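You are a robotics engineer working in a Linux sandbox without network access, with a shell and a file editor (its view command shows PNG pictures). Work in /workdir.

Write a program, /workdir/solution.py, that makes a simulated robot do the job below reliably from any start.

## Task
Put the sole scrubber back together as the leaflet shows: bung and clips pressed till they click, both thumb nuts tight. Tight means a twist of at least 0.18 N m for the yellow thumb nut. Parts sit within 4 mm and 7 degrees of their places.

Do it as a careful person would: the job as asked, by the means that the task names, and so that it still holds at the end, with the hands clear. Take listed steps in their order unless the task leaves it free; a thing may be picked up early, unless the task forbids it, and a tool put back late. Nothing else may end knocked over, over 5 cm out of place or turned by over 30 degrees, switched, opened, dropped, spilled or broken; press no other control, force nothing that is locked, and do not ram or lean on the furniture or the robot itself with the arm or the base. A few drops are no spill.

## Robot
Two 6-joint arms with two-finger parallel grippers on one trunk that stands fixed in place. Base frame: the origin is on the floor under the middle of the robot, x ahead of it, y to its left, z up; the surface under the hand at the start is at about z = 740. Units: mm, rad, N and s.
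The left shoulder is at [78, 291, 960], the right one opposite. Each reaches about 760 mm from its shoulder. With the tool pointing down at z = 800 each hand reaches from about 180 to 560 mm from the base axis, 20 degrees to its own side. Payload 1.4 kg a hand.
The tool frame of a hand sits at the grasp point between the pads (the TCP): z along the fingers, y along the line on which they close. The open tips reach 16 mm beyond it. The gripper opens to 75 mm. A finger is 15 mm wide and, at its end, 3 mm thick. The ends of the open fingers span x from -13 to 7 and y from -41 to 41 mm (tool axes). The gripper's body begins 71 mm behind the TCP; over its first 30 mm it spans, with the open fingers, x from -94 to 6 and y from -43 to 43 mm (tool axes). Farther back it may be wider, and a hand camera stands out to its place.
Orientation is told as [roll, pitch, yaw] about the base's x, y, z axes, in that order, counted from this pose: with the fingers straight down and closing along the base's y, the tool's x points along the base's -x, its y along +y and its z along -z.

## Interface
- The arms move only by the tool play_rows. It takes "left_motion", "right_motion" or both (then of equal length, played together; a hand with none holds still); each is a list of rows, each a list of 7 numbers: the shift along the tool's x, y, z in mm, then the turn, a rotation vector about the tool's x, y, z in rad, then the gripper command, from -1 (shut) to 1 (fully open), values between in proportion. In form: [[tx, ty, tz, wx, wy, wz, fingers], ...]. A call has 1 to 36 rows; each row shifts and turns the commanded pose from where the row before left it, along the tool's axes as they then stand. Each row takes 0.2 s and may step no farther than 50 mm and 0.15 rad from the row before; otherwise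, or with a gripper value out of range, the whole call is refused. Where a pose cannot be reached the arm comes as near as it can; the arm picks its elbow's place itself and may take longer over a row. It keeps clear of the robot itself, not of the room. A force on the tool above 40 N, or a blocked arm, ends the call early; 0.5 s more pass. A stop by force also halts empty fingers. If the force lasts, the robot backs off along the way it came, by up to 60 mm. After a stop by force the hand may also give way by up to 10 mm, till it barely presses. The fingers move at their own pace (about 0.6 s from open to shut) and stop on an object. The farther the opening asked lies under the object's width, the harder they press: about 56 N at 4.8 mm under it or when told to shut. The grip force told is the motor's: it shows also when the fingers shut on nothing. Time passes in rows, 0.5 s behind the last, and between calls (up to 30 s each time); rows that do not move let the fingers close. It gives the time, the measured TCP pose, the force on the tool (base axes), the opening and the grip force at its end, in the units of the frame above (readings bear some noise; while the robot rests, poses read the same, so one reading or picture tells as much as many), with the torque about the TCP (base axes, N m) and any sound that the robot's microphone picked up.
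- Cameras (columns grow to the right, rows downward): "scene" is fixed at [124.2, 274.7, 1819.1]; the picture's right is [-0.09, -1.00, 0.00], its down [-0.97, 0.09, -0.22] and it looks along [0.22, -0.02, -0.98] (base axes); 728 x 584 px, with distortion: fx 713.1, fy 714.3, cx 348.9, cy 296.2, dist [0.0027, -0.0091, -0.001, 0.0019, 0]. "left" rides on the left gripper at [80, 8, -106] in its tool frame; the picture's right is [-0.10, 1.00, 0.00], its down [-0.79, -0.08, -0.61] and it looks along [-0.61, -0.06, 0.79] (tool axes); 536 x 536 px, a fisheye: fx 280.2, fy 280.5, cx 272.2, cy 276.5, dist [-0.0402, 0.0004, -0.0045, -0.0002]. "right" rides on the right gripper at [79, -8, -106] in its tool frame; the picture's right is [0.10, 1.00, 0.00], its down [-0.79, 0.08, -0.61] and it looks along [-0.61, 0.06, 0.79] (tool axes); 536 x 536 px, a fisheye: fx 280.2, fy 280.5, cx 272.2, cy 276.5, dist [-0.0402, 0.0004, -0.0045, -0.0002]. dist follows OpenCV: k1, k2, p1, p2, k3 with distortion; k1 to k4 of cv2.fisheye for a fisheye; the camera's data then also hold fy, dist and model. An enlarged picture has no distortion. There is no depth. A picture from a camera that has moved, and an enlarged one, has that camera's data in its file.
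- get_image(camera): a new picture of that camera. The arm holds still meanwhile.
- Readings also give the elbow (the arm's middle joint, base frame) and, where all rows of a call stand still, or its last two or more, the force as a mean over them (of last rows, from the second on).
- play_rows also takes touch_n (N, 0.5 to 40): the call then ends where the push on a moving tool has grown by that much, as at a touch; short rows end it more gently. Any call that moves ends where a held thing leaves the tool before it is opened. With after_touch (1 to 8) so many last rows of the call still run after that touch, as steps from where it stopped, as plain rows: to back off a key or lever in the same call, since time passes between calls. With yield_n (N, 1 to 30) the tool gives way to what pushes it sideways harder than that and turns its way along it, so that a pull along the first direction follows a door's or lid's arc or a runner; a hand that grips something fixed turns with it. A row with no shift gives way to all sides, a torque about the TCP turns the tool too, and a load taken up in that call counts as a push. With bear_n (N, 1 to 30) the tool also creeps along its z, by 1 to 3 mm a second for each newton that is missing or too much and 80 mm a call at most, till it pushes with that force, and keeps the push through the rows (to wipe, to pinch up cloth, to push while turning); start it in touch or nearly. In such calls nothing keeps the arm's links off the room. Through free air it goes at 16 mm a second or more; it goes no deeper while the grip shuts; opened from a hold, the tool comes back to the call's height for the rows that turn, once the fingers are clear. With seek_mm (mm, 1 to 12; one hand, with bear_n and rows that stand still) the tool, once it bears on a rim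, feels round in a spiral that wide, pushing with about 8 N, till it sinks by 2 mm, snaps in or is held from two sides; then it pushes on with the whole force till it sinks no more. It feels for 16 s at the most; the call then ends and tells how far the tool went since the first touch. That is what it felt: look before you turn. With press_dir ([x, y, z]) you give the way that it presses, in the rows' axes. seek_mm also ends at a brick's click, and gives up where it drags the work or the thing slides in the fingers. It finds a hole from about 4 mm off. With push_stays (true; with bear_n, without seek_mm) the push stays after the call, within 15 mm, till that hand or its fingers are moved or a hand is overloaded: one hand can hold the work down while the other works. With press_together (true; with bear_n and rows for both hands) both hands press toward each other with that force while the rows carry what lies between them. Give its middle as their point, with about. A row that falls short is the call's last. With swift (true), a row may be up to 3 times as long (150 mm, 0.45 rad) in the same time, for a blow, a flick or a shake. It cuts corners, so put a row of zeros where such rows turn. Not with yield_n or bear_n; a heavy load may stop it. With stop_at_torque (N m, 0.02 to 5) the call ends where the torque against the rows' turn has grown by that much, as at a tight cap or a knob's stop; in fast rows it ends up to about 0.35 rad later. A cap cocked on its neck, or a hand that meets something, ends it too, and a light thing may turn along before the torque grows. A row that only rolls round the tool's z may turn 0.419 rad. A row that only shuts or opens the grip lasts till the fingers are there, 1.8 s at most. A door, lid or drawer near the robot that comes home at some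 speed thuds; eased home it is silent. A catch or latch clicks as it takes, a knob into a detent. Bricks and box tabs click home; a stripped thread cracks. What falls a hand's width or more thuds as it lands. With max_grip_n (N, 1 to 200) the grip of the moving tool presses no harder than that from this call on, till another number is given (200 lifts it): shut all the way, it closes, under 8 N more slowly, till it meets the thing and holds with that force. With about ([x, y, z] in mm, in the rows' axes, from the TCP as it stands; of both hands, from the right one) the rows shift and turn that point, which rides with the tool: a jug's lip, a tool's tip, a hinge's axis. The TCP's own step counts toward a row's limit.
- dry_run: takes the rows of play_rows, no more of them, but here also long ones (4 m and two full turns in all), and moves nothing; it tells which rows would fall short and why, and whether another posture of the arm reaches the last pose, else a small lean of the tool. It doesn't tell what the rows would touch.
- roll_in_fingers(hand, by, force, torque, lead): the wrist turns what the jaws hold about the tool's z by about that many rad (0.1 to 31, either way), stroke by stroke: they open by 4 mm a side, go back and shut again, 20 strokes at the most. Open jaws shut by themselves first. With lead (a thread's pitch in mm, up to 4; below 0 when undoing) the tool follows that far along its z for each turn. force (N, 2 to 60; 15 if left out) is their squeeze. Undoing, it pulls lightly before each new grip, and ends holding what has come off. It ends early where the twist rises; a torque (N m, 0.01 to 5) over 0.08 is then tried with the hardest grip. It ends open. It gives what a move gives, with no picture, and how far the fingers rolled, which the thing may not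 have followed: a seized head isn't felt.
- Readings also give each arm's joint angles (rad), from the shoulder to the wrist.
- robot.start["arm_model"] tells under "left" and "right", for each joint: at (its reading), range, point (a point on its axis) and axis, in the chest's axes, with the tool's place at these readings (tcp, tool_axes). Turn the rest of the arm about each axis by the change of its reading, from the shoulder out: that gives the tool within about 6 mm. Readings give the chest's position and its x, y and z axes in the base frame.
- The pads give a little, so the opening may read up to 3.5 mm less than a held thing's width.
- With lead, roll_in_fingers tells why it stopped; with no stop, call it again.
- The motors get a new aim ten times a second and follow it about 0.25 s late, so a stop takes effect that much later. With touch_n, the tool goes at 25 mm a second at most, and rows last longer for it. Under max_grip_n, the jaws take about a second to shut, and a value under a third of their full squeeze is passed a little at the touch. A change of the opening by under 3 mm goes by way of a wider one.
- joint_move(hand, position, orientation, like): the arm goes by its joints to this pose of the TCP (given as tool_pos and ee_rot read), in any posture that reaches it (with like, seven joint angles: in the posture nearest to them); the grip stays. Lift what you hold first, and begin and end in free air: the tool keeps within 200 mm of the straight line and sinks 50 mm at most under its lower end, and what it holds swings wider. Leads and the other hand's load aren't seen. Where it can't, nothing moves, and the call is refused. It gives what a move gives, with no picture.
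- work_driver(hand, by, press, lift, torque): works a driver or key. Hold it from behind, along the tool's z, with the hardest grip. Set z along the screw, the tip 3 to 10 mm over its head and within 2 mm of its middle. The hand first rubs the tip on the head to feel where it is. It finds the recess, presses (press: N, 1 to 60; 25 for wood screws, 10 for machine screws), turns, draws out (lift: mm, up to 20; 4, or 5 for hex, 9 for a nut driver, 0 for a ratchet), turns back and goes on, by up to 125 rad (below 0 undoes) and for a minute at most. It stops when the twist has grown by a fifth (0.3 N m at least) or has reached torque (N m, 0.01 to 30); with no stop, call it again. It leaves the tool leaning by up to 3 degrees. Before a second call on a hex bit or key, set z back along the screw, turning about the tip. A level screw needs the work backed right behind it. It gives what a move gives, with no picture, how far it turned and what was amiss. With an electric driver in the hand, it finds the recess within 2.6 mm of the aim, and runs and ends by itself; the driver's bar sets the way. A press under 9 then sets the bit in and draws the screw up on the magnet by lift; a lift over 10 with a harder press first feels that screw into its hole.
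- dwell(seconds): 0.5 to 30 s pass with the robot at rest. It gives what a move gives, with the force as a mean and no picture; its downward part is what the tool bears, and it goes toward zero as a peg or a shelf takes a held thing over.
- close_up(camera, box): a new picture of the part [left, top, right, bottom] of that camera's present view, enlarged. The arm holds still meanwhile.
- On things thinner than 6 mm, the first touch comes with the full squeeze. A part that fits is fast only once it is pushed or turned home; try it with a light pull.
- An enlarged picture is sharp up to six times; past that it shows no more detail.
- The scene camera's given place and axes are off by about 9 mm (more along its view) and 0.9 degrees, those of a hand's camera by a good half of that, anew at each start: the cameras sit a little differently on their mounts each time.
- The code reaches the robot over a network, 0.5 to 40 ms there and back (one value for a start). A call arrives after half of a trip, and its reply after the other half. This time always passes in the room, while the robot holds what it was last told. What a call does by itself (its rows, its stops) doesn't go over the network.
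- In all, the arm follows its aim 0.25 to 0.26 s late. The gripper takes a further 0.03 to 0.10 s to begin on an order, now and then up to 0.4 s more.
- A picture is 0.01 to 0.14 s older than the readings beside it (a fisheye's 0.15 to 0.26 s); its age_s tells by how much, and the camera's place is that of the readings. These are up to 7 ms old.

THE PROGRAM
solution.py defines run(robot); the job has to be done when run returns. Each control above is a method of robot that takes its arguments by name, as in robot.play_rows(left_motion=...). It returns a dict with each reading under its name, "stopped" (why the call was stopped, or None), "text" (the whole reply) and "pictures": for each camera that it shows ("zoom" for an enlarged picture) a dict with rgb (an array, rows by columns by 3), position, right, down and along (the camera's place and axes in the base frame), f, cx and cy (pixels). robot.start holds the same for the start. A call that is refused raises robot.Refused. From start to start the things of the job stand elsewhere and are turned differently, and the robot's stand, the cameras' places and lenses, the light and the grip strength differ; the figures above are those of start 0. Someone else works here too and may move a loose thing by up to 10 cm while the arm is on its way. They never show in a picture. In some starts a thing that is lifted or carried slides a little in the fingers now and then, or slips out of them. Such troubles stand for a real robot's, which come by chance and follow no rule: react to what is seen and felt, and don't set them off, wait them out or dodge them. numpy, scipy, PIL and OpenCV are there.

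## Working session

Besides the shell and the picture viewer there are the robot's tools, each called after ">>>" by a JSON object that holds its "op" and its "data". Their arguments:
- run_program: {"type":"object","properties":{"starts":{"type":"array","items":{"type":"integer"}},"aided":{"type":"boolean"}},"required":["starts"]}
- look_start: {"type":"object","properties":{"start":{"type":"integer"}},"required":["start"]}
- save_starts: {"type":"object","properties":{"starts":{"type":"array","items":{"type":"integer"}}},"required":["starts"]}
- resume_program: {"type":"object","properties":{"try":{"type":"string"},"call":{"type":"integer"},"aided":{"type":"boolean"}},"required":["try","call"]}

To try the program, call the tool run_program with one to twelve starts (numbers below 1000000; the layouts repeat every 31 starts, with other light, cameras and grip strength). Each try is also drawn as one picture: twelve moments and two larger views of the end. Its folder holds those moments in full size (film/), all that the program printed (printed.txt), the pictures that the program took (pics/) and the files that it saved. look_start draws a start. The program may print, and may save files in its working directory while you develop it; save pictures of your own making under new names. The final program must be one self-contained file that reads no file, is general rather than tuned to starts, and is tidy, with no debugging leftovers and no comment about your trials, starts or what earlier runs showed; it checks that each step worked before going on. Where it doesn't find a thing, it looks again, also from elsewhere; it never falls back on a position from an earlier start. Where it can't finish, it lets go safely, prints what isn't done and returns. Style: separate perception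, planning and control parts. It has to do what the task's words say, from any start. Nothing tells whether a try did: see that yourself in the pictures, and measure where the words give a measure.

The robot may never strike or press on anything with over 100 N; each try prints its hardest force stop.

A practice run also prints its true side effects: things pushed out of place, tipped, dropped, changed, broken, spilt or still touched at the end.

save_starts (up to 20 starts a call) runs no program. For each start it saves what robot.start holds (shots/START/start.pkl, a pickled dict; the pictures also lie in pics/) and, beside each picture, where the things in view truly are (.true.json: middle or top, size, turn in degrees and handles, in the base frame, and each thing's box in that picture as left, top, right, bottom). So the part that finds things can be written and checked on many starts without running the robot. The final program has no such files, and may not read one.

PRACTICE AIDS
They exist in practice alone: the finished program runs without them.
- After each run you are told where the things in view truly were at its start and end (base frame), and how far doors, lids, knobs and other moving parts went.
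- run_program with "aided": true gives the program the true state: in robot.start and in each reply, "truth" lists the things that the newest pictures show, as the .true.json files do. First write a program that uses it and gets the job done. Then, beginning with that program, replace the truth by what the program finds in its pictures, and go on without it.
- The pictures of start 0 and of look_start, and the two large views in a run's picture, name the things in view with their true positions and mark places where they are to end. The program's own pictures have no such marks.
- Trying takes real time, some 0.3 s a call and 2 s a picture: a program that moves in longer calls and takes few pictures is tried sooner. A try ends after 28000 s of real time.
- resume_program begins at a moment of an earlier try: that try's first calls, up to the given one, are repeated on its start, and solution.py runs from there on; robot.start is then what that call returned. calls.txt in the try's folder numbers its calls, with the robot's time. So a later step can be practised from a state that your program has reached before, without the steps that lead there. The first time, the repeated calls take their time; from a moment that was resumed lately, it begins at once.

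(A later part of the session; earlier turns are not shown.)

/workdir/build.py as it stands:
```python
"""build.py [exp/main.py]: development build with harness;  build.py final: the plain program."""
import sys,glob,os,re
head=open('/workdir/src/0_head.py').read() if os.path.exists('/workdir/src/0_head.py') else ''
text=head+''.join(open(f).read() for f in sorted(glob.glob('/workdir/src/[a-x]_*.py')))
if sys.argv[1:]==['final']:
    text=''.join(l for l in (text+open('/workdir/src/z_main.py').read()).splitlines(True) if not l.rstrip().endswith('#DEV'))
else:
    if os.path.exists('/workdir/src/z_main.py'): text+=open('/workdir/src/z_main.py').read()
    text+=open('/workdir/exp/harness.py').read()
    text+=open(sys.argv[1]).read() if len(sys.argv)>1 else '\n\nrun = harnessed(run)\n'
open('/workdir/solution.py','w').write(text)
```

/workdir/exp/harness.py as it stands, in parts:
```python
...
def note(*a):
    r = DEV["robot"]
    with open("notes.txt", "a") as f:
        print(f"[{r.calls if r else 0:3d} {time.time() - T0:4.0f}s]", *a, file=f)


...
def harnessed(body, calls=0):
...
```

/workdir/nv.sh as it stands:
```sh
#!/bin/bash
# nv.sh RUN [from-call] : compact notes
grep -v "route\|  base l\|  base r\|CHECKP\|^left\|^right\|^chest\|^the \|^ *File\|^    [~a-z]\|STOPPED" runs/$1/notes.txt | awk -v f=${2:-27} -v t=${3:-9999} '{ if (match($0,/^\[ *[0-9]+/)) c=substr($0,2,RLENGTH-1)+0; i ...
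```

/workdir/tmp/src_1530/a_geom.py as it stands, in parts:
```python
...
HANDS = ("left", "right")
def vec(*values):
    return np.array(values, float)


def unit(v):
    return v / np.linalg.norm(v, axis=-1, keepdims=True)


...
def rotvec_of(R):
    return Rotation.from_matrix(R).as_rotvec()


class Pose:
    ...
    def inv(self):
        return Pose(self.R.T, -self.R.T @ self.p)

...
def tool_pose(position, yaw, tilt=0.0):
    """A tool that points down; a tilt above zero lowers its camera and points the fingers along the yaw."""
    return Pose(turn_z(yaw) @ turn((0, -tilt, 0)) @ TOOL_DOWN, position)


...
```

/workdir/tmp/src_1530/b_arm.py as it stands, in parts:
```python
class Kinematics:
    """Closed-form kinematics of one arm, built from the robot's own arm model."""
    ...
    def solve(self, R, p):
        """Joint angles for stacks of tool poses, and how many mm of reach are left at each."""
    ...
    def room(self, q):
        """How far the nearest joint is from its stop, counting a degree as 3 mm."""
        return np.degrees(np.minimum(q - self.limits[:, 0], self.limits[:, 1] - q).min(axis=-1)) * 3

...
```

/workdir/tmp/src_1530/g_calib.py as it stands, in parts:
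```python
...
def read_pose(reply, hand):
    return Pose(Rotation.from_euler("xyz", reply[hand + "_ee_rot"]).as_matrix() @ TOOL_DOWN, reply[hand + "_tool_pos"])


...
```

```bash
cd /workdir && W=400 ./nv.sh 017_start21 118 195 | grep -a "lowered\|pressed\|relaxed\|heard" | sed -e 's/ open [0-9.]*//' | cut -c1-200;  W=400 ./nv.sh 017_start18 208 224 | grep -av TRUE | sed -e 's/ open [0-9.]*//' | cut -c1-200
```

```text
[128 831s] lowered off [-1.25 -0.34 1.81] rot [0.15 0.18 0.25] F [2.7, 2.0, 5.9] M [0.05, 0.04, -0.04] short [-0.12 0.19 0.06 -0.01 0.01 0.12] []
[129 836s] TEXT ['heard: snap']
[129 836s] pressed 26 off [ 1.19 -3.13 -6.55] rot [-1.06 -0.23 0.15] F [-0.8, -0.5, 25.4] M [0.39, -0.22, -0.04] short [ 0.06 -0.59 -0.38 0.09 0.71 0.15] ['snap']
[130 843s] TEXT ['heard: pop']
[130 843s] relaxed off [-0.89 -1.21 0.05] rot [-0.55 0.27 0.11] F [-3.4, -3.3, 0.0] M [0.06, -0.01, -0.06] short [ 0. 0.39 0.78 -0.45 -0.09 -0.05] ['snap', 'pop']
[142 898s] lowered off [-0.97 -0.07 -0.28] rot [ 0.04 -0. 0.15] F [3.8, 3.5, 3.2] M [0.03, 0.04, -0.03] short [-0.09 -0.22 0.34 -0.11 -0.02 0.06] []
[143 905s] TEXT ['heard: snap']
[143 905s] pressed 26 off [ 0.5 -2.16 -5.5 ] rot [-0.36 -0.23 -0.01] F [0.7, 0.5, 22.8] M [0.01, 0.24, -0.03] short [-0.11 -0.22 -0.84 0.67 0.12 -0.13] ['snap']
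[144 913s] relaxed off [-1.06 -0.84 -1. ] rot [ 0.13 0.33 -0. ] F [0.9, 0.0, 1.3] M [-0.08, 0.07, -0.05] short [ 0. 0.65 -0.18 0.28 -0.03 -0. ] ['snap']
[180 1063s] TEXT ['heard: snap']
[180 1063s] lowered off [-0.09 1.9 -0.05] rot [0.21 0.2 0.03] F [2.9, 2.5, 5.6] M [0.01, 0.14, -0.04] short [ 0.14 -0.03 -0.05 0.3 0.04 0.19] ['snap']
[181 1066s] TEXT ['heard: pop']
[181 1066s] relaxed off [0.11 1.69 0.83] rot [ 0.21 0.25 -0.03] F [-6.3, -6.5, 1.2] M [0.08, -0.06, 0.0] short [ 0. 0.23 -0.27 0.1 -0.01 -0.07] ['snap', 'pop']
[193 1099s] TEXT ['heard: snap']
[193 1099s] lowered off [-0.62 0.59 -0.59] rot [-0.11 0.09 0.03] F [1.8, 4.3, 4.5] M [-0.38, 0.18, 0.06] short [ 0.07 -0.33 0.46 -0.12 0.17 0.01] ['snap']
[194 1100s] relaxed off [-0.67 0.62 -0.18] rot [-0.05 0.17 0.03] F [2.2, 2.3, 0.4] M [-0.03, 0.08, 0.01] short [ 0. 0.13 -0.2 0.16 0. 0. ] ['snap']
[212 1139s] held side brush share 0.55 amount 61 [-1.96 -1.39 -0.02] [-0.62 0.24 -0.38]
[216 1155s] settled off [-0.92 -1.01 70.93] rot [-0.13 0.16 0.34] F [0.5, 1.6, -0.5] M [-0.03, -0.04, -0.01] short [ 0. 0. -0.17 0.12 0.4 0. ] []
[217 1161s] entered off [-5.76 4.4 69.08] rot [1.37 1.5 0.35] F [1.5, 0.7, 2.1] M [-0.07, 0.1, 0.04] short [0.01 0.37 0.62 1.06 0.4 0.03] []
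[221 1172s] settled off [ 0.05 -0.28 72.67] rot [-0.04 0.07 -0.05] F [1.6, 2.2, 0.2] M [0.0, 0.05, 0.01] short [ 0. 0. 0.32 -0.41 0. -0.1 ] []
[222 1177s] entered off [ 0.88 -0.71 55.03] rot [-0.05 -0.19 0.09] F [1.3, 0.7, 0.3] M [-0.04, 0.05, -0.02] short [ 0.01 0.12 -0.56 0.31 0.02 0.14] []
[223 1189s] lowered off [ 0.84 -1.18 10. ] rot [ 0.35 -0.02 0.02] F [-1.0, -1.7, 5.8] M [-0.29, 0.4, 0.04] short [-0.09 1.37 -0.47 -0.62 -0.2 0.16] []
[224 1194s] TEXT ['stopped in row 5 (right hand): the arm was blocked']
[224 1194s] RECOVER right 55.9 [-79.44 41.8 48.2 ]
```

```bash
cd /workdir && cat > exp/m8.py <<'EOF'


def body(robot):
    random, out = np.random.default_rng(1), []
    began = time.time()
    while len(out) < 700 and time.time() - began < 500:
        hand = HANDS[len(out) % 2]
        K, start = Kinematics(robot.start, hand), read_pose(robot.start, hand)
        side = 1 if hand == "left" else -1
        end = vec(random.uniform(120, 200), side * random.uniform(-200, 620), random.choice([755, 770, 800, 830, 870, 920, 980]))
        away = unit(vec(1, 0, 0) if side * end[1] < 430 else (end - (0, side * 400, 0)) * (1, 1, 0))
        bearing = math.atan2(*(end + 90 * away - K.foot)[1::-1])
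        yaw, tilt = bearing + random.uniform(-2, 2), random.uniform(-0.7, 1.0)
        tools = [tool_pose(end + away * d, yaw, tilt) for d in np.arange(34, -1, -1) * 6.0]
        q, reach = K.solve(np.array([t.R for t in tools]), np.array([t.p for t in tools]))
        ok = np.minimum(reach, K.room(q)) > 8
        count = int(np.argmin(np.append(ok, False)))
        if count < 15:
            continue
        tools, opening = tools[:count], random.choice([26, 50, 75])
        rows, now = [], start
        for tool in tools:
            step, now = now.inv() @ tool, tool
            rows.append([*map(float, step.p), *map(float, rotvec_of(step.R)), float(2 * opening / 75 - 1)])
        try:
            reply = robot.robot.dry_run(**{hand + "_motion": rows})
        except robot.Refused as why:
            note("refused", why)
            continue
        out.append((hand, opening, [(t.R, t.p) for t in tools], reply["text"]))
    pickle.dump(out, open("probes.pkl", "wb"))
    note(len(out), time.time() - began)


run = harnessed(body)
EOF
python3 build.py exp/m8.py
```

```text
(no output)
```

>>> {"op": "run_program", "data": {"starts": [1]}}

```text
start 1: the program ran to its end; ended at 28 s after 700 calls; force stops 0; side effects: none; picture: runs/018_start1/film.png
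truly, at the start (base frame, mm): steel sieve middle [239.0, 344.0, 748.0], turned -10.0 degrees; blue roller brush middle [424.0, 326.0, 771.0], turned 91.0 degrees; green soap bottle middle [453.0, -247.0, 782.0], turned -76.0 degrees; black side brush middle [511.0, -8.0, 767.0], turned -133.0 degrees; black side brush middle [321.0, -264.0, 767.0], turned -139.0 degrees; red drain bung middle [342.0, 315.0, 760.0], turned -90.0 degrees; orange axle clip middle [238.0, -181.0, 753.0], turned -123.0 degrees; yellow thumb nut middle [226.0, 22.0, 748.0], turned -1.0 degrees; orange axle clip middle [389.0, -170.0, 753.0], turned 25.0 degrees; yellow thumb nut middle [241.0, -123.0, 748.0], turned 60.0 degrees; wooden draining board middle [390.0, 315.0, 748.0], turned -90.0 degrees; leaflet middle [557.0, 281.0, 883.0], turned -88.0 degrees; red instep strap middle [425.0, 605.0, 772.0], turned 0.0 degrees; left cork footbed middle [285.0, 612.0, 747.0], turned 0.0 degrees
truly, at the end (base frame, mm): steel sieve middle [239.0, 344.0, 748.0], turned -10.0 degrees; blue roller brush middle [424.0, 326.0, 771.0], turned 91.0 degrees; green soap bottle middle [453.0, -247.0, 782.0], turned -76.0 degrees; black side brush middle [511.0, -8.0, 767.0], turned -133.0 degrees; black side brush middle [321.0, -264.0, 767.0], turned -139.0 degrees; red drain bung middle [342.0, 315.0, 760.0], turned -90.0 degrees; orange axle clip middle [238.0, -181.0, 753.0], turned -123.0 degrees; yellow thumb nut middle [226.0, 22.0, 748.0], turned -1.0 degrees; orange axle clip middle [389.0, -170.0, 753.0], turned 25.0 degrees; yellow thumb nut middle [241.0, -123.0, 748.0], turned 60.0 degrees; wooden draining board middle [390.0, 315.0, 748.0], turned -90.0 degrees; leaflet middle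 [557.0, 281.0, 883.0], turned -88.0 degrees; red instep strap middle [425.0, 605.0, 772.0], turned 0.0 degrees; left cork footbed middle [285.0, 612.0, 747.0], turned 0.0 degrees
```

```bash
cd /workdir && ls && wc -l src/*.py
```

```text
ba.py
build.py
bundle.py
dev.py
exp
ins.sh
mkck.py
mont.py
notes.txt
nv.sh
nw.sh
pics
pl.sh
runs
shots
solution.py
src
start0
sub.py
t1.py
t10.py
t11.py
t12.py
t13.py
t14.py
t15.py
t16.py
t17.py
t18.py
t19.py
t2.py
t20.py
t21.py
t22.py
t23.py
t24.py
t25.py
t26.py
t27.py
t28.py
t29.py
t3.py
t30.py
t31.py
t32.py
t33.py
t34.py
t35.py
t36.py
t37.py
t38.py
t39.py
t4.py
t40.py
t41.py
t42.py
t43.py
t44.py
t45.py
t46.py
t47.py
t48.py
t49.py
t5.py
t50.py
t51.py
t52.py
t53.py
t54.py
t55.py
t56.py
t57.py
t6.py
t7.py
t8.py
t9.py
tmp
viz.py
   177 src/a_geom.py
    63 src/b_arm.py
    96 src/c_solids.py
   359 src/e_track.py
   219 src/f_models.py
   133 src/g_calib.py
   276 src/h_find.py
   450 src/p_plan.py
   205 src/r_control.py
   147 src/s_survey.py
   202 src/t_handle.py
   125 src/z_main.py
  2452 total
```

```bash
cd /workdir && cat src/0_head.py src/a_geom.py src/b_arm.py
```

```text
import contextlib
import dataclasses
import functools
import itertools
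import math
import re
from dataclasses import dataclass

import cv2
import numpy as np
from scipy import ndimage
from scipy.linalg import block_diag
from scipy.spatial import ConvexHull
from scipy.spatial.transform import Rotation

# =============================================================================
# Geometry
# =============================================================================

UP = np.array([0.0, 0.0, 1.0])
TOOL_DOWN = np.diag([-1.0, 1.0, -1.0])
HANDS = ("left", "right")


def vec(*values):
    return np.array(values, float)


def unit(v):
    return v / np.linalg.norm(v, axis=-1, keepdims=True)


def wrap(angle, period=2 * math.pi):
    return (angle + period / 2) % period - period / 2


def turn(rotvec):
    return cv2.Rodrigues(np.asarray(rotvec, float))[0]


def turn_z(angle):
    c, s = math.cos(angle), math.sin(angle)
    return np.array([[c, -s, 0.0], [s, c, 0.0], [0.0, 0.0, 1.0]])


def rotvec_of(R):
    return Rotation.from_matrix(R).as_rotvec()


class Pose:
    """A rigid placement: `a @ b` chains two, `pose(points)` maps points."""

    def __init__(self, R=None, p=None):
        self.R = np.eye(3) if R is None else np.asarray(R, float)
        self.p = np.zeros(3) if p is None else np.asarray(p, float)

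    def __matmul__(self, other):
        return Pose(self.R @ other.R, self.R @ other.p + self.p)

    def __call__(self, points):
        return np.asarray(points, float) @ self.R.T + self.p

    def inv(self):
        return Pose(self.R.T, -self.R.T @ self.p)

    def shifted(self, step):
        return Pose(self.R, self.p + step)

    def turned(self, rotvec, about=None):
        """Turned in the outer frame about a point (its own origin by default)."""
        about = self.p if about is None else about
        R = turn(rotvec)
        return Pose(R @ self.R, about + R @ (self.p - about))

    def toward(self, other, share):
        R = self.R @ turn(share * rotvec_of(self.R.T @ other.R))
        return Pose(R, self.p + share * (other.p - self.p))

    def gap(self, other):
        """Distance and angle to another pose."""
        return np.linalg.norm(other.p - self.p), np.linalg.norm(rotvec_of(self.R.T @ other.R))

    @property
    def yaw(self):
        return math.atan2(self.R[1, 0], self.R[0, 0])

    @property
    def lean(self):
        return math.acos(np.clip(self.R[2, 2], -1, 1))

    @property
    def twist(self):
        return np.concatenate([rotvec_of(self.R), self.p])

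    def nudged(self, twist):
        return self @ Pose(turn(twist[:3]), twist[3:])


def upright(x, y, z, yaw=0.0):
    return Pose(turn_z(yaw), (x, y, z))


def tool_pose(position, yaw, tilt=0.0):
    """A tool that points down; a tilt above zero lowers its camera and points the fingers along the yaw."""
    return Pose(turn_z(yaw) @ turn((0, -tilt, 0)) @ TOOL_DOWN, position)


def grid(*ticks):
    return np.stack(np.meshgrid(*ticks, indexing="ij"), -1).reshape(-1, len(ticks)).astype(float)


def both_ways(reach, step):
    return np.arange(-round(reach / step), round(reach / step) + 1) * step


class View:
    """A picture with its lens; `pose` takes camera axes (right, down, along) to the world."""

    def __init__(self, picture):
        self.rgb = np.ascontiguousarray(picture["rgb"], np.uint8)
        self.size = self.rgb.shape[1], self.rgb.shape[0]
        self.focal = vec(picture["f"], picture.get("fy", picture["f"]))
        self.centre = vec(picture["cx"], picture["cy"])
        self.dist = np.asarray(picture.get("dist", np.zeros(5)), float)
        self.fisheye = picture.get("model") == "fisheye"
        u, _, vt = np.linalg.svd(np.array([picture["right"], picture["down"], picture["along"]], float).T)
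        self.pose = Pose(u @ vt, picture["position"])

    def pixels_of(self, local):
        """Pixels of points in camera axes."""
        x, y, z = np.moveaxis(np.asarray(local, float), -1, 0)
        if self.fisheye:
            r = np.hypot(x, y) + 1e-9
            angle = np.minimum(np.arctan2(r, z), 1.5)
            a2 = angle * angle
            k = self.dist
            scale = angle * (1 + a2 * (k[0] + a2 * (k[1] + a2 * (k[2] + a2 * k[3])))) / r
            flat = np.stack([x * scale, y * scale], -1)
        else:
            z = np.maximum(z, 1e-3)
            x, y = np.clip(x / z, -3, 3), np.clip(y / z, -3, 3)
            r2 = np.minimum(x * x + y * y, 1.0)
            k1, k2, p1, p2, k3 = self.dist
            radial = 1 + r2 * (k1 + r2 * (k2 + r2 * k3))
            flat = np.stack([x * radial + 2 * p1 * x * y + p2 * (r2 + 2 * x * x),
                             y * radial + p1 * (r2 + 2 * y * y) + 2 * p2 * x * y], -1)
        return flat * self.focal + self.centre

    def rays_of(self, pixels):
        """Unit rays of pixels, in camera axes."""
        flat = (np.asarray(pixels, float) - self.centre) / self.focal
        if self.fisheye:
            r = np.linalg.norm(flat, axis=-1, keepdims=True) + 1e-9
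            angle, k = r.copy(), self.dist
            for _ in range(8):
                a2 = np.minimum(angle * angle, 2.2)
                angle = r / (1 + a2 * (k[0] + a2 * (k[1] + a2 * (k[2] + a2 * k[3]))))
            return np.concatenate([flat / r * np.sin(angle), np.cos(angle)], -1)
        ray = np.concatenate([flat, np.ones_like(flat[..., :1])], -1)
        if self.dist.any():
            for _ in range(4):
                ray[..., :2] += flat - (self.pixels_of(ray) - self.centre) / self.focal
        return unit(ray)

    def project(self, points):
        return self.pixels_of(self.pose.inv()(points))

    def on_level(self, pixels, z):
        """World points where the rays of pixels meet the level z."""
        rays = self.rays_of(pixels) @ self.pose.R.T
        return self.pose.p + rays * ((z - self.pose.p[2]) / np.minimum(rays[..., 2:], -1e-3))

    def inside(self, pixels, margin=2.0):
        ok = np.all((pixels >= margin) & (pixels <= np.subtract(self.size, 1 + margin)), axis=-1)
        if self.fisheye:
            ok &= np.linalg.norm((pixels - self.centre) / self.focal, axis=-1) < 0.98
        return ok


class Kinematics:
    """Closed-form kinematics of one arm, built from the robot's own arm model."""

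    JOINTS = [0, 1, 3, 4, 5, 6]

    def __init__(self, start, hand):
        model = start["arm_model"][hand]
        chest = Pose(np.array(start["chest axes"], float).T, start["chest position"])
        self.at = np.array(model["at"])[self.JOINTS]
        self.limits = np.array(model["range"])[self.JOINTS]
        self.points = chest(np.array(model["point"])[self.JOINTS])
        self.axes = unit(np.array(model["axis"])[self.JOINTS] @ chest.R.T)
        u, _, vt = np.linalg.svd(chest.R @ np.array(model["tool_axes"]).T)
        self.tool = Pose(u @ vt, chest(model["tcp"]))
        self.foot = self.points[0]
        self.roll_sense = np.sign(self.axes[5] @ self.tool.R[:, 2])
        self.normal = self.axes[1]
        self.radial = np.cross(self.normal, UP)
        self.cross = self.points[4] + self.axes[4] * ((self.points[5] - self.points[4]) @ self.axes[4])
        self.shoulder, elbow, wrist, cross = (self._flat(p - self.foot) for p in (*self.points[1:4], self.cross))
        self.upper, self.fore, self.palm = elbow - self.shoulder, wrist - elbow, cross - wrist

    def _flat(self, v):
        return v @ UP + 1j * (v @ self.radial)

    def tool_at(self, q):
        R, p = np.eye(3), np.zeros(3)
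        for point, axis, angle in zip(self.points, self.axes, q - self.at):
            step = turn(axis * angle)
            R, p = R @ step, p + R @ (point - step @ point)
        return Pose(R, p) @ self.tool

    def solve(self, R, p):
        """Joint angles for stacks of tool poses, and how many mm of reach are left at each."""
        change = R @ self.tool.R.T
        cross = p + change @ (self.cross - self.tool.p) - self.foot
        swing = wrap(np.arctan2(cross[:, 1], cross[:, 0]) - math.atan2(self.radial[1], self.radial[0]))
        change = Rotation.from_rotvec(-swing[:, None] * UP).as_matrix() @ change
        yaw_axis, roll_axis = self.axes[4], self.axes[5]
        roll_now = change @ roll_axis
        side = np.cross(yaw_axis, roll_axis) @ self.normal
        lean = math.atan2(roll_axis @ self.normal, abs(side))
        yaw = (np.arcsin(np.clip(roll_now @ self.normal, -1, 1)) - lean) * np.sign(side)
        yawed = Rotation.from_rotvec(yaw[:, None] * yaw_axis).as_matrix()
        pitch = np.angle(self._flat(roll_now) / self._flat(yawed @ roll_axis))
        pitched = Rotation.from_rotvec(pitch[:, None] * self.normal).as_matrix()
        roll = Rotation.from_matrix(np.swapaxes(pitched @ yawed, 1, 2) @ change).as_rotvec() @ roll_axis
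        wrist = cross[:, 2] + 1j * np.hypot(cross[:, 0], cross[:, 1]) - self.palm * np.exp(1j * pitch) - self.shoulder
        a, b, span = abs(self.upper), abs(self.fore), np.abs(wrist)
        bend = np.arccos(np.clip((span ** 2 - a * a - b * b) / (2 * a * b), -1, 1))
        lift = wrap(np.angle(wrist) - np.angle(a + b * np.exp(1j * bend)) - np.angle(self.upper))
        elbow = bend - np.angle(self.fore / self.upper)
        q = self.at + np.stack([swing * self.axes[0, 2], lift, elbow, pitch - lift - elbow, yaw, roll], -1)
        return wrap(q), a + b - span

    def room(self, q):
        """How far the nearest joint is from its stop, counting a degree as 3 mm."""
        return np.degrees(np.minimum(q - self.limits[:, 0], self.limits[:, 1] - q).min(axis=-1)) * 3

    def joints_of(self, pose):
        return self.solve(pose.R[None], pose.p[None])[0][0]cat: src/0_head.py: No such file or directory
```

```bash
cd /workdir && cat src/r_control.py
```

```text
# =============================================================================
# Control: arms and cameras
# =============================================================================

STIFFNESS = vec(80, 80, 80, 11, 11, 11)
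FRICTION = np.radians([0.45, 0.85, 0.6, 0.5, 0.52, 0.45])
BACKLASH = np.radians([0.14, 0.04, 0, 0, 0.07, 0.05])
STICKING = np.radians([0.06, 0.15, 0.15, 0.05, 0.05, 0.1])
ROWS_PER_CALL = 36
NO_LOAD = np.zeros(6)


class Stopped(Exception):
    """The robot ended an arm's move early."""

    def __init__(self, arm, why):
        super().__init__(why)
        self.arm = arm


class Arm:
    """One soft arm. Its commands lead the joints by what friction and any wanted push take."""

    def __init__(self, robot, hand, calibration):
        self.robot, self.hand, self.calibration = robot, hand, calibration
        self.kinematics = calibration.arms[hand]
        self.command = read_pose(robot.start, hand)
        self.joints = self.kinematics.joints_of(self.command)
        self.aim, self.sense, self.bend = self.joints.copy(), np.zeros(6), np.zeros(6)
        self.leads = np.stack([-FRICTION, FRICTION])
        self.opening = self.asked = robot.start[hand + "_opening"]
        self.sounds = []

    @property
    def tool(self):
        return self.calibration.tool(self.hand, self.joints)

    def joints_for(self, tools):
        return self.calibration.solve(self.hand, tools)[0]

    def slopes(self, joints, point):
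        """How a point of the tool (mm) and the tool's turn (rad) change with each joint."""
        tool = self.calibration.tool(self.hand, joints)
        others = [self.calibration.tool(self.hand, joints + step) for step in np.eye(6) * 1e-4]
        return np.array([[*(other(point) - tool(point)), *rotvec_of(other.R @ tool.R.T)] for other in others]).T / 1e-4

    def bend_for(self, point, force, torque=(0, 0, 0)):
        """How far the command must lead the joints for a point of the tool to exert a force and a torque."""
        return self.slopes(self.joints, point).T @ np.concatenate([np.divide(force, 1000), torque]) / STIFFNESS

    def lead(self):
        return self.leads.mean(axis=0) + self.sense * (self.leads[1] - self.leads[0]) / 2

    def row_to(self, joints):
        """The rows that bring the command to some joint angles."""
        start, goal = self.command, self.kinematics.tool_at(np.clip(joints, *(self.kinematics.limits + (0.004, -0.004)).T))
        distance, angle = start.gap(goal)
        count = max(math.ceil(distance / 49), math.ceil(angle / 0.147), 1)
        rows = []
        for share in np.arange(1, count + 1) / count:
            pose = start.toward(goal, share)
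            step, self.command = self.command.inv() @ pose, pose
            rows.append([*map(float, step.p), *map(float, rotvec_of(step.R)), self.fingers()])
        return rows

    def fingers(self):
        return float(np.clip(2 * self.asked / WIDE_OPEN - 1, -1, 1))

    def still(self, count):
        return [[0.0] * 6 + [self.fingers()]] * count

    def rows_along(self, path, bend=NO_LOAD):
        """The rows that take the joints through a path, while the bend changes evenly to a new one."""
        rows = []
        for joints, share in zip(path, np.arange(1, len(path) + 1) / len(path)):
            self.sense = np.clip(self.sense + (joints - self.aim) / 0.0004, -1, 1)
            self.aim = joints
            rows += self.row_to(joints + self.lead() + self.bend + share * (bend - self.bend))
        self.bend = bend
        return rows

    def play(self, rows, **options):
        for first in range(0, len(rows), ROWS_PER_CALL):
            reply = self.robot.play_rows(**{self.hand + "_motion": rows[first:first + ROWS_PER_CALL]}, **options)
            self.take_in(reply)
            if reply["stopped"]:
                self.command, self.aim = read_pose(reply, self.hand), self.joints
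                self.sense, self.bend = np.zeros(6), NO_LOAD
                raise Stopped(self, reply["stopped"])

    def take_in(self, reply):
        read = self.kinematics.joints_of(read_pose(reply, self.hand))
        before, self.joints = self.joints, np.clip(self.joints, read - BACKLASH, read + BACKLASH)
        self.calibration.moved(self.hand, np.abs(self.joints - before))
        self.opening = reply[self.hand + "_opening"]
        self.sounds += re.findall(r"[a-z]+", str(reply.get("heard") or ""))
        self.reply = reply  #DEV

    def latched(self):
        """Whether a catch was heard to take, and not to let go since."""
        return [sound for sound in self.sounds if sound in ("snap", "pop")][-1:] == ["snap"]

    def swing(self, way, pace=40.0):
        """Goes through free air by way of some joint angles, at up to `pace` mm a row."""
        way = np.array([self.aim, *way])
        marks = np.cumsum([0, *map(joint_gap, way, way[1:])])
        ramp = np.arange(1, 200)
        count = next(n for n in ramp if np.minimum(np.minimum(ramp[:n], ramp[:n][::-1]) / 3, 1).sum() * pace >= marks[-1])
        steps = np.minimum(np.minimum(ramp[:count], ramp[:count][::-1]) / 3, 1)
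        along = np.cumsum(steps) / steps.sum() * marks[-1]
        self.go_freely(np.stack([np.interp(along, marks, column) for column in way.T], 1))

    def glide(self, tools, pace=10.0):
        """Goes through free air along straight lines between tool poses."""
        self.go_freely(self.line(tools, pace))

    def line(self, tools, pace):
        """Joint angles along straight lines from the present aim through some tool poses."""
        poses = [self.calibration.tool(self.hand, self.aim)]
        for tool in tools:
            start = poses[-1]
            distance, angle = start.gap(tool)
            count = max(math.ceil((distance + 150 * angle) / pace), 1)
            poses += [start.toward(tool, share) for share in np.arange(1, count + 1) / count]
        return self.joints_for(poses[1:])

    def go_freely(self, path):
        """Follows a path without touching anything, and learns how far the command had to lead."""
        driven = np.abs(path[-1] - self.aim) > 1e-4
        self.play(self.rows_along(path) + self.still(1))
        short = np.clip(self.aim - self.joints, -0.03, 0.03) * driven
        self.leads += 0.6 * short * np.stack([self.sense < -0.5, self.sense > 0.5])
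        self.leads += 0.15 * short * np.stack([self.sense > 0.5, self.sense < -0.5])

    def settle(self, tool, point, within, tries=5, radius=50):
        """Brings a point of the tool, with all in a radius, to a pose; leaves sticky joints alone where it can."""
        weights = vec(1, 1, 0.4, 50, 50, radius)
        for _ in range(tries):
            now = self.tool
            miss = np.concatenate([tool(point) - now(point), rotvec_of(tool.R @ now.R.T)]) * weights
            if np.linalg.norm(miss) < within:
                return
            slopes = self.slopes(self.joints, point) * weights[:, None]
            free = np.abs(np.linalg.lstsq(slopes, miss, rcond=1e-3)[0]) > STICKING
            free[3:5] = True
            step = np.zeros(6)
            step[free] = np.linalg.lstsq(slopes[:, free], miss, rcond=1e-3)[0]
            self.aim = self.joints
            self.sense[~free] = 0
            self.go_freely([self.joints + step])

    def feel_along(self, tools, pace):
        """Aims along straight lines between tool poses, and gives way to whatever it meets."""
        self.play(self.rows_along(self.line(tools, pace)) + self.still(1))

    def push(self, tool, point, force):
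        """Aims for a tool pose while building up a force at a point of the tool."""
        path = self.line([tool], 5)
        bend = self.bend_for(point, force)
        count = math.ceil(joint_gap(bend, self.bend) / 12)
        path = np.vstack([path, np.repeat(path[-1:], max(count - len(path), 0), axis=0)])
        self.play(self.rows_along(path, bend) + self.still(1))

    def relax(self):
        """Takes all strain out of the arm where it stands."""
        strain = self.aim + self.bend - self.joints
        self.aim, self.sense, self.bend = self.joints, np.zeros(6), strain
        self.play(self.rows_along([self.joints] * math.ceil(joint_gap(strain, 0) / 15 + 0.01)) + self.still(1))

    def grip(self, opening, force=200):
        self.asked = opening
        self.play(self.still(2), max_grip_n=force)


class Eyes:
    """Takes the cameras' pictures."""

    def __init__(self, robot, calibration):
        self.robot, self.calibration = robot, calibration

    def capture(self, arm, picture=None):
        picture = picture or self.robot.get_image(camera=arm.hand)["pictures"][arm.hand]
        return Capture(arm.hand, arm.joints, arm.opening, picture, white_of(picture["rgb"]))

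    def close_up(self, capture, points, margin):
        """An enlarged part of a capture that shows some points."""
        view = self.calibration.shot(capture).view
        pixels = view.project(points)
        half = np.clip(np.ptp(pixels, axis=0).max() / 2 + margin, view.size[0] / 12, view.size[0] / 2)
        middle = np.clip((pixels.min(axis=0) + pixels.max(axis=0)) / 2, half, np.subtract(view.size, half))
        box = [float(value) for value in (*(middle - half), *(middle + half))]
        picture = self.robot.close_up(camera=capture.hand, box=box)["pictures"]["zoom"]
        zoom = View(picture)
        probes = grid(*(np.arange(8, size - 8, 8) for size in zoom.size))
        wide = view.pixels_of(zoom.rays_of(probes))
        ratio = [sample(zoom.rgb[..., k], probes).mean() / sample(view.rgb[..., k], wide).mean() for k in range(3)]
        return Capture(capture.hand, capture.joints, capture.opening, picture, capture.white * np.float32(ratio))

    def overview(self, picture=None):
        picture = picture or self.robot.get_image(camera="scene")["pictures"]["scene"]
        view = View(picture)
        view.pose = self.calibration.stand() @ view.pose
        return Shot(view, white_of(view.rgb), [(TRUNK, self.calibration.stand())])
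```

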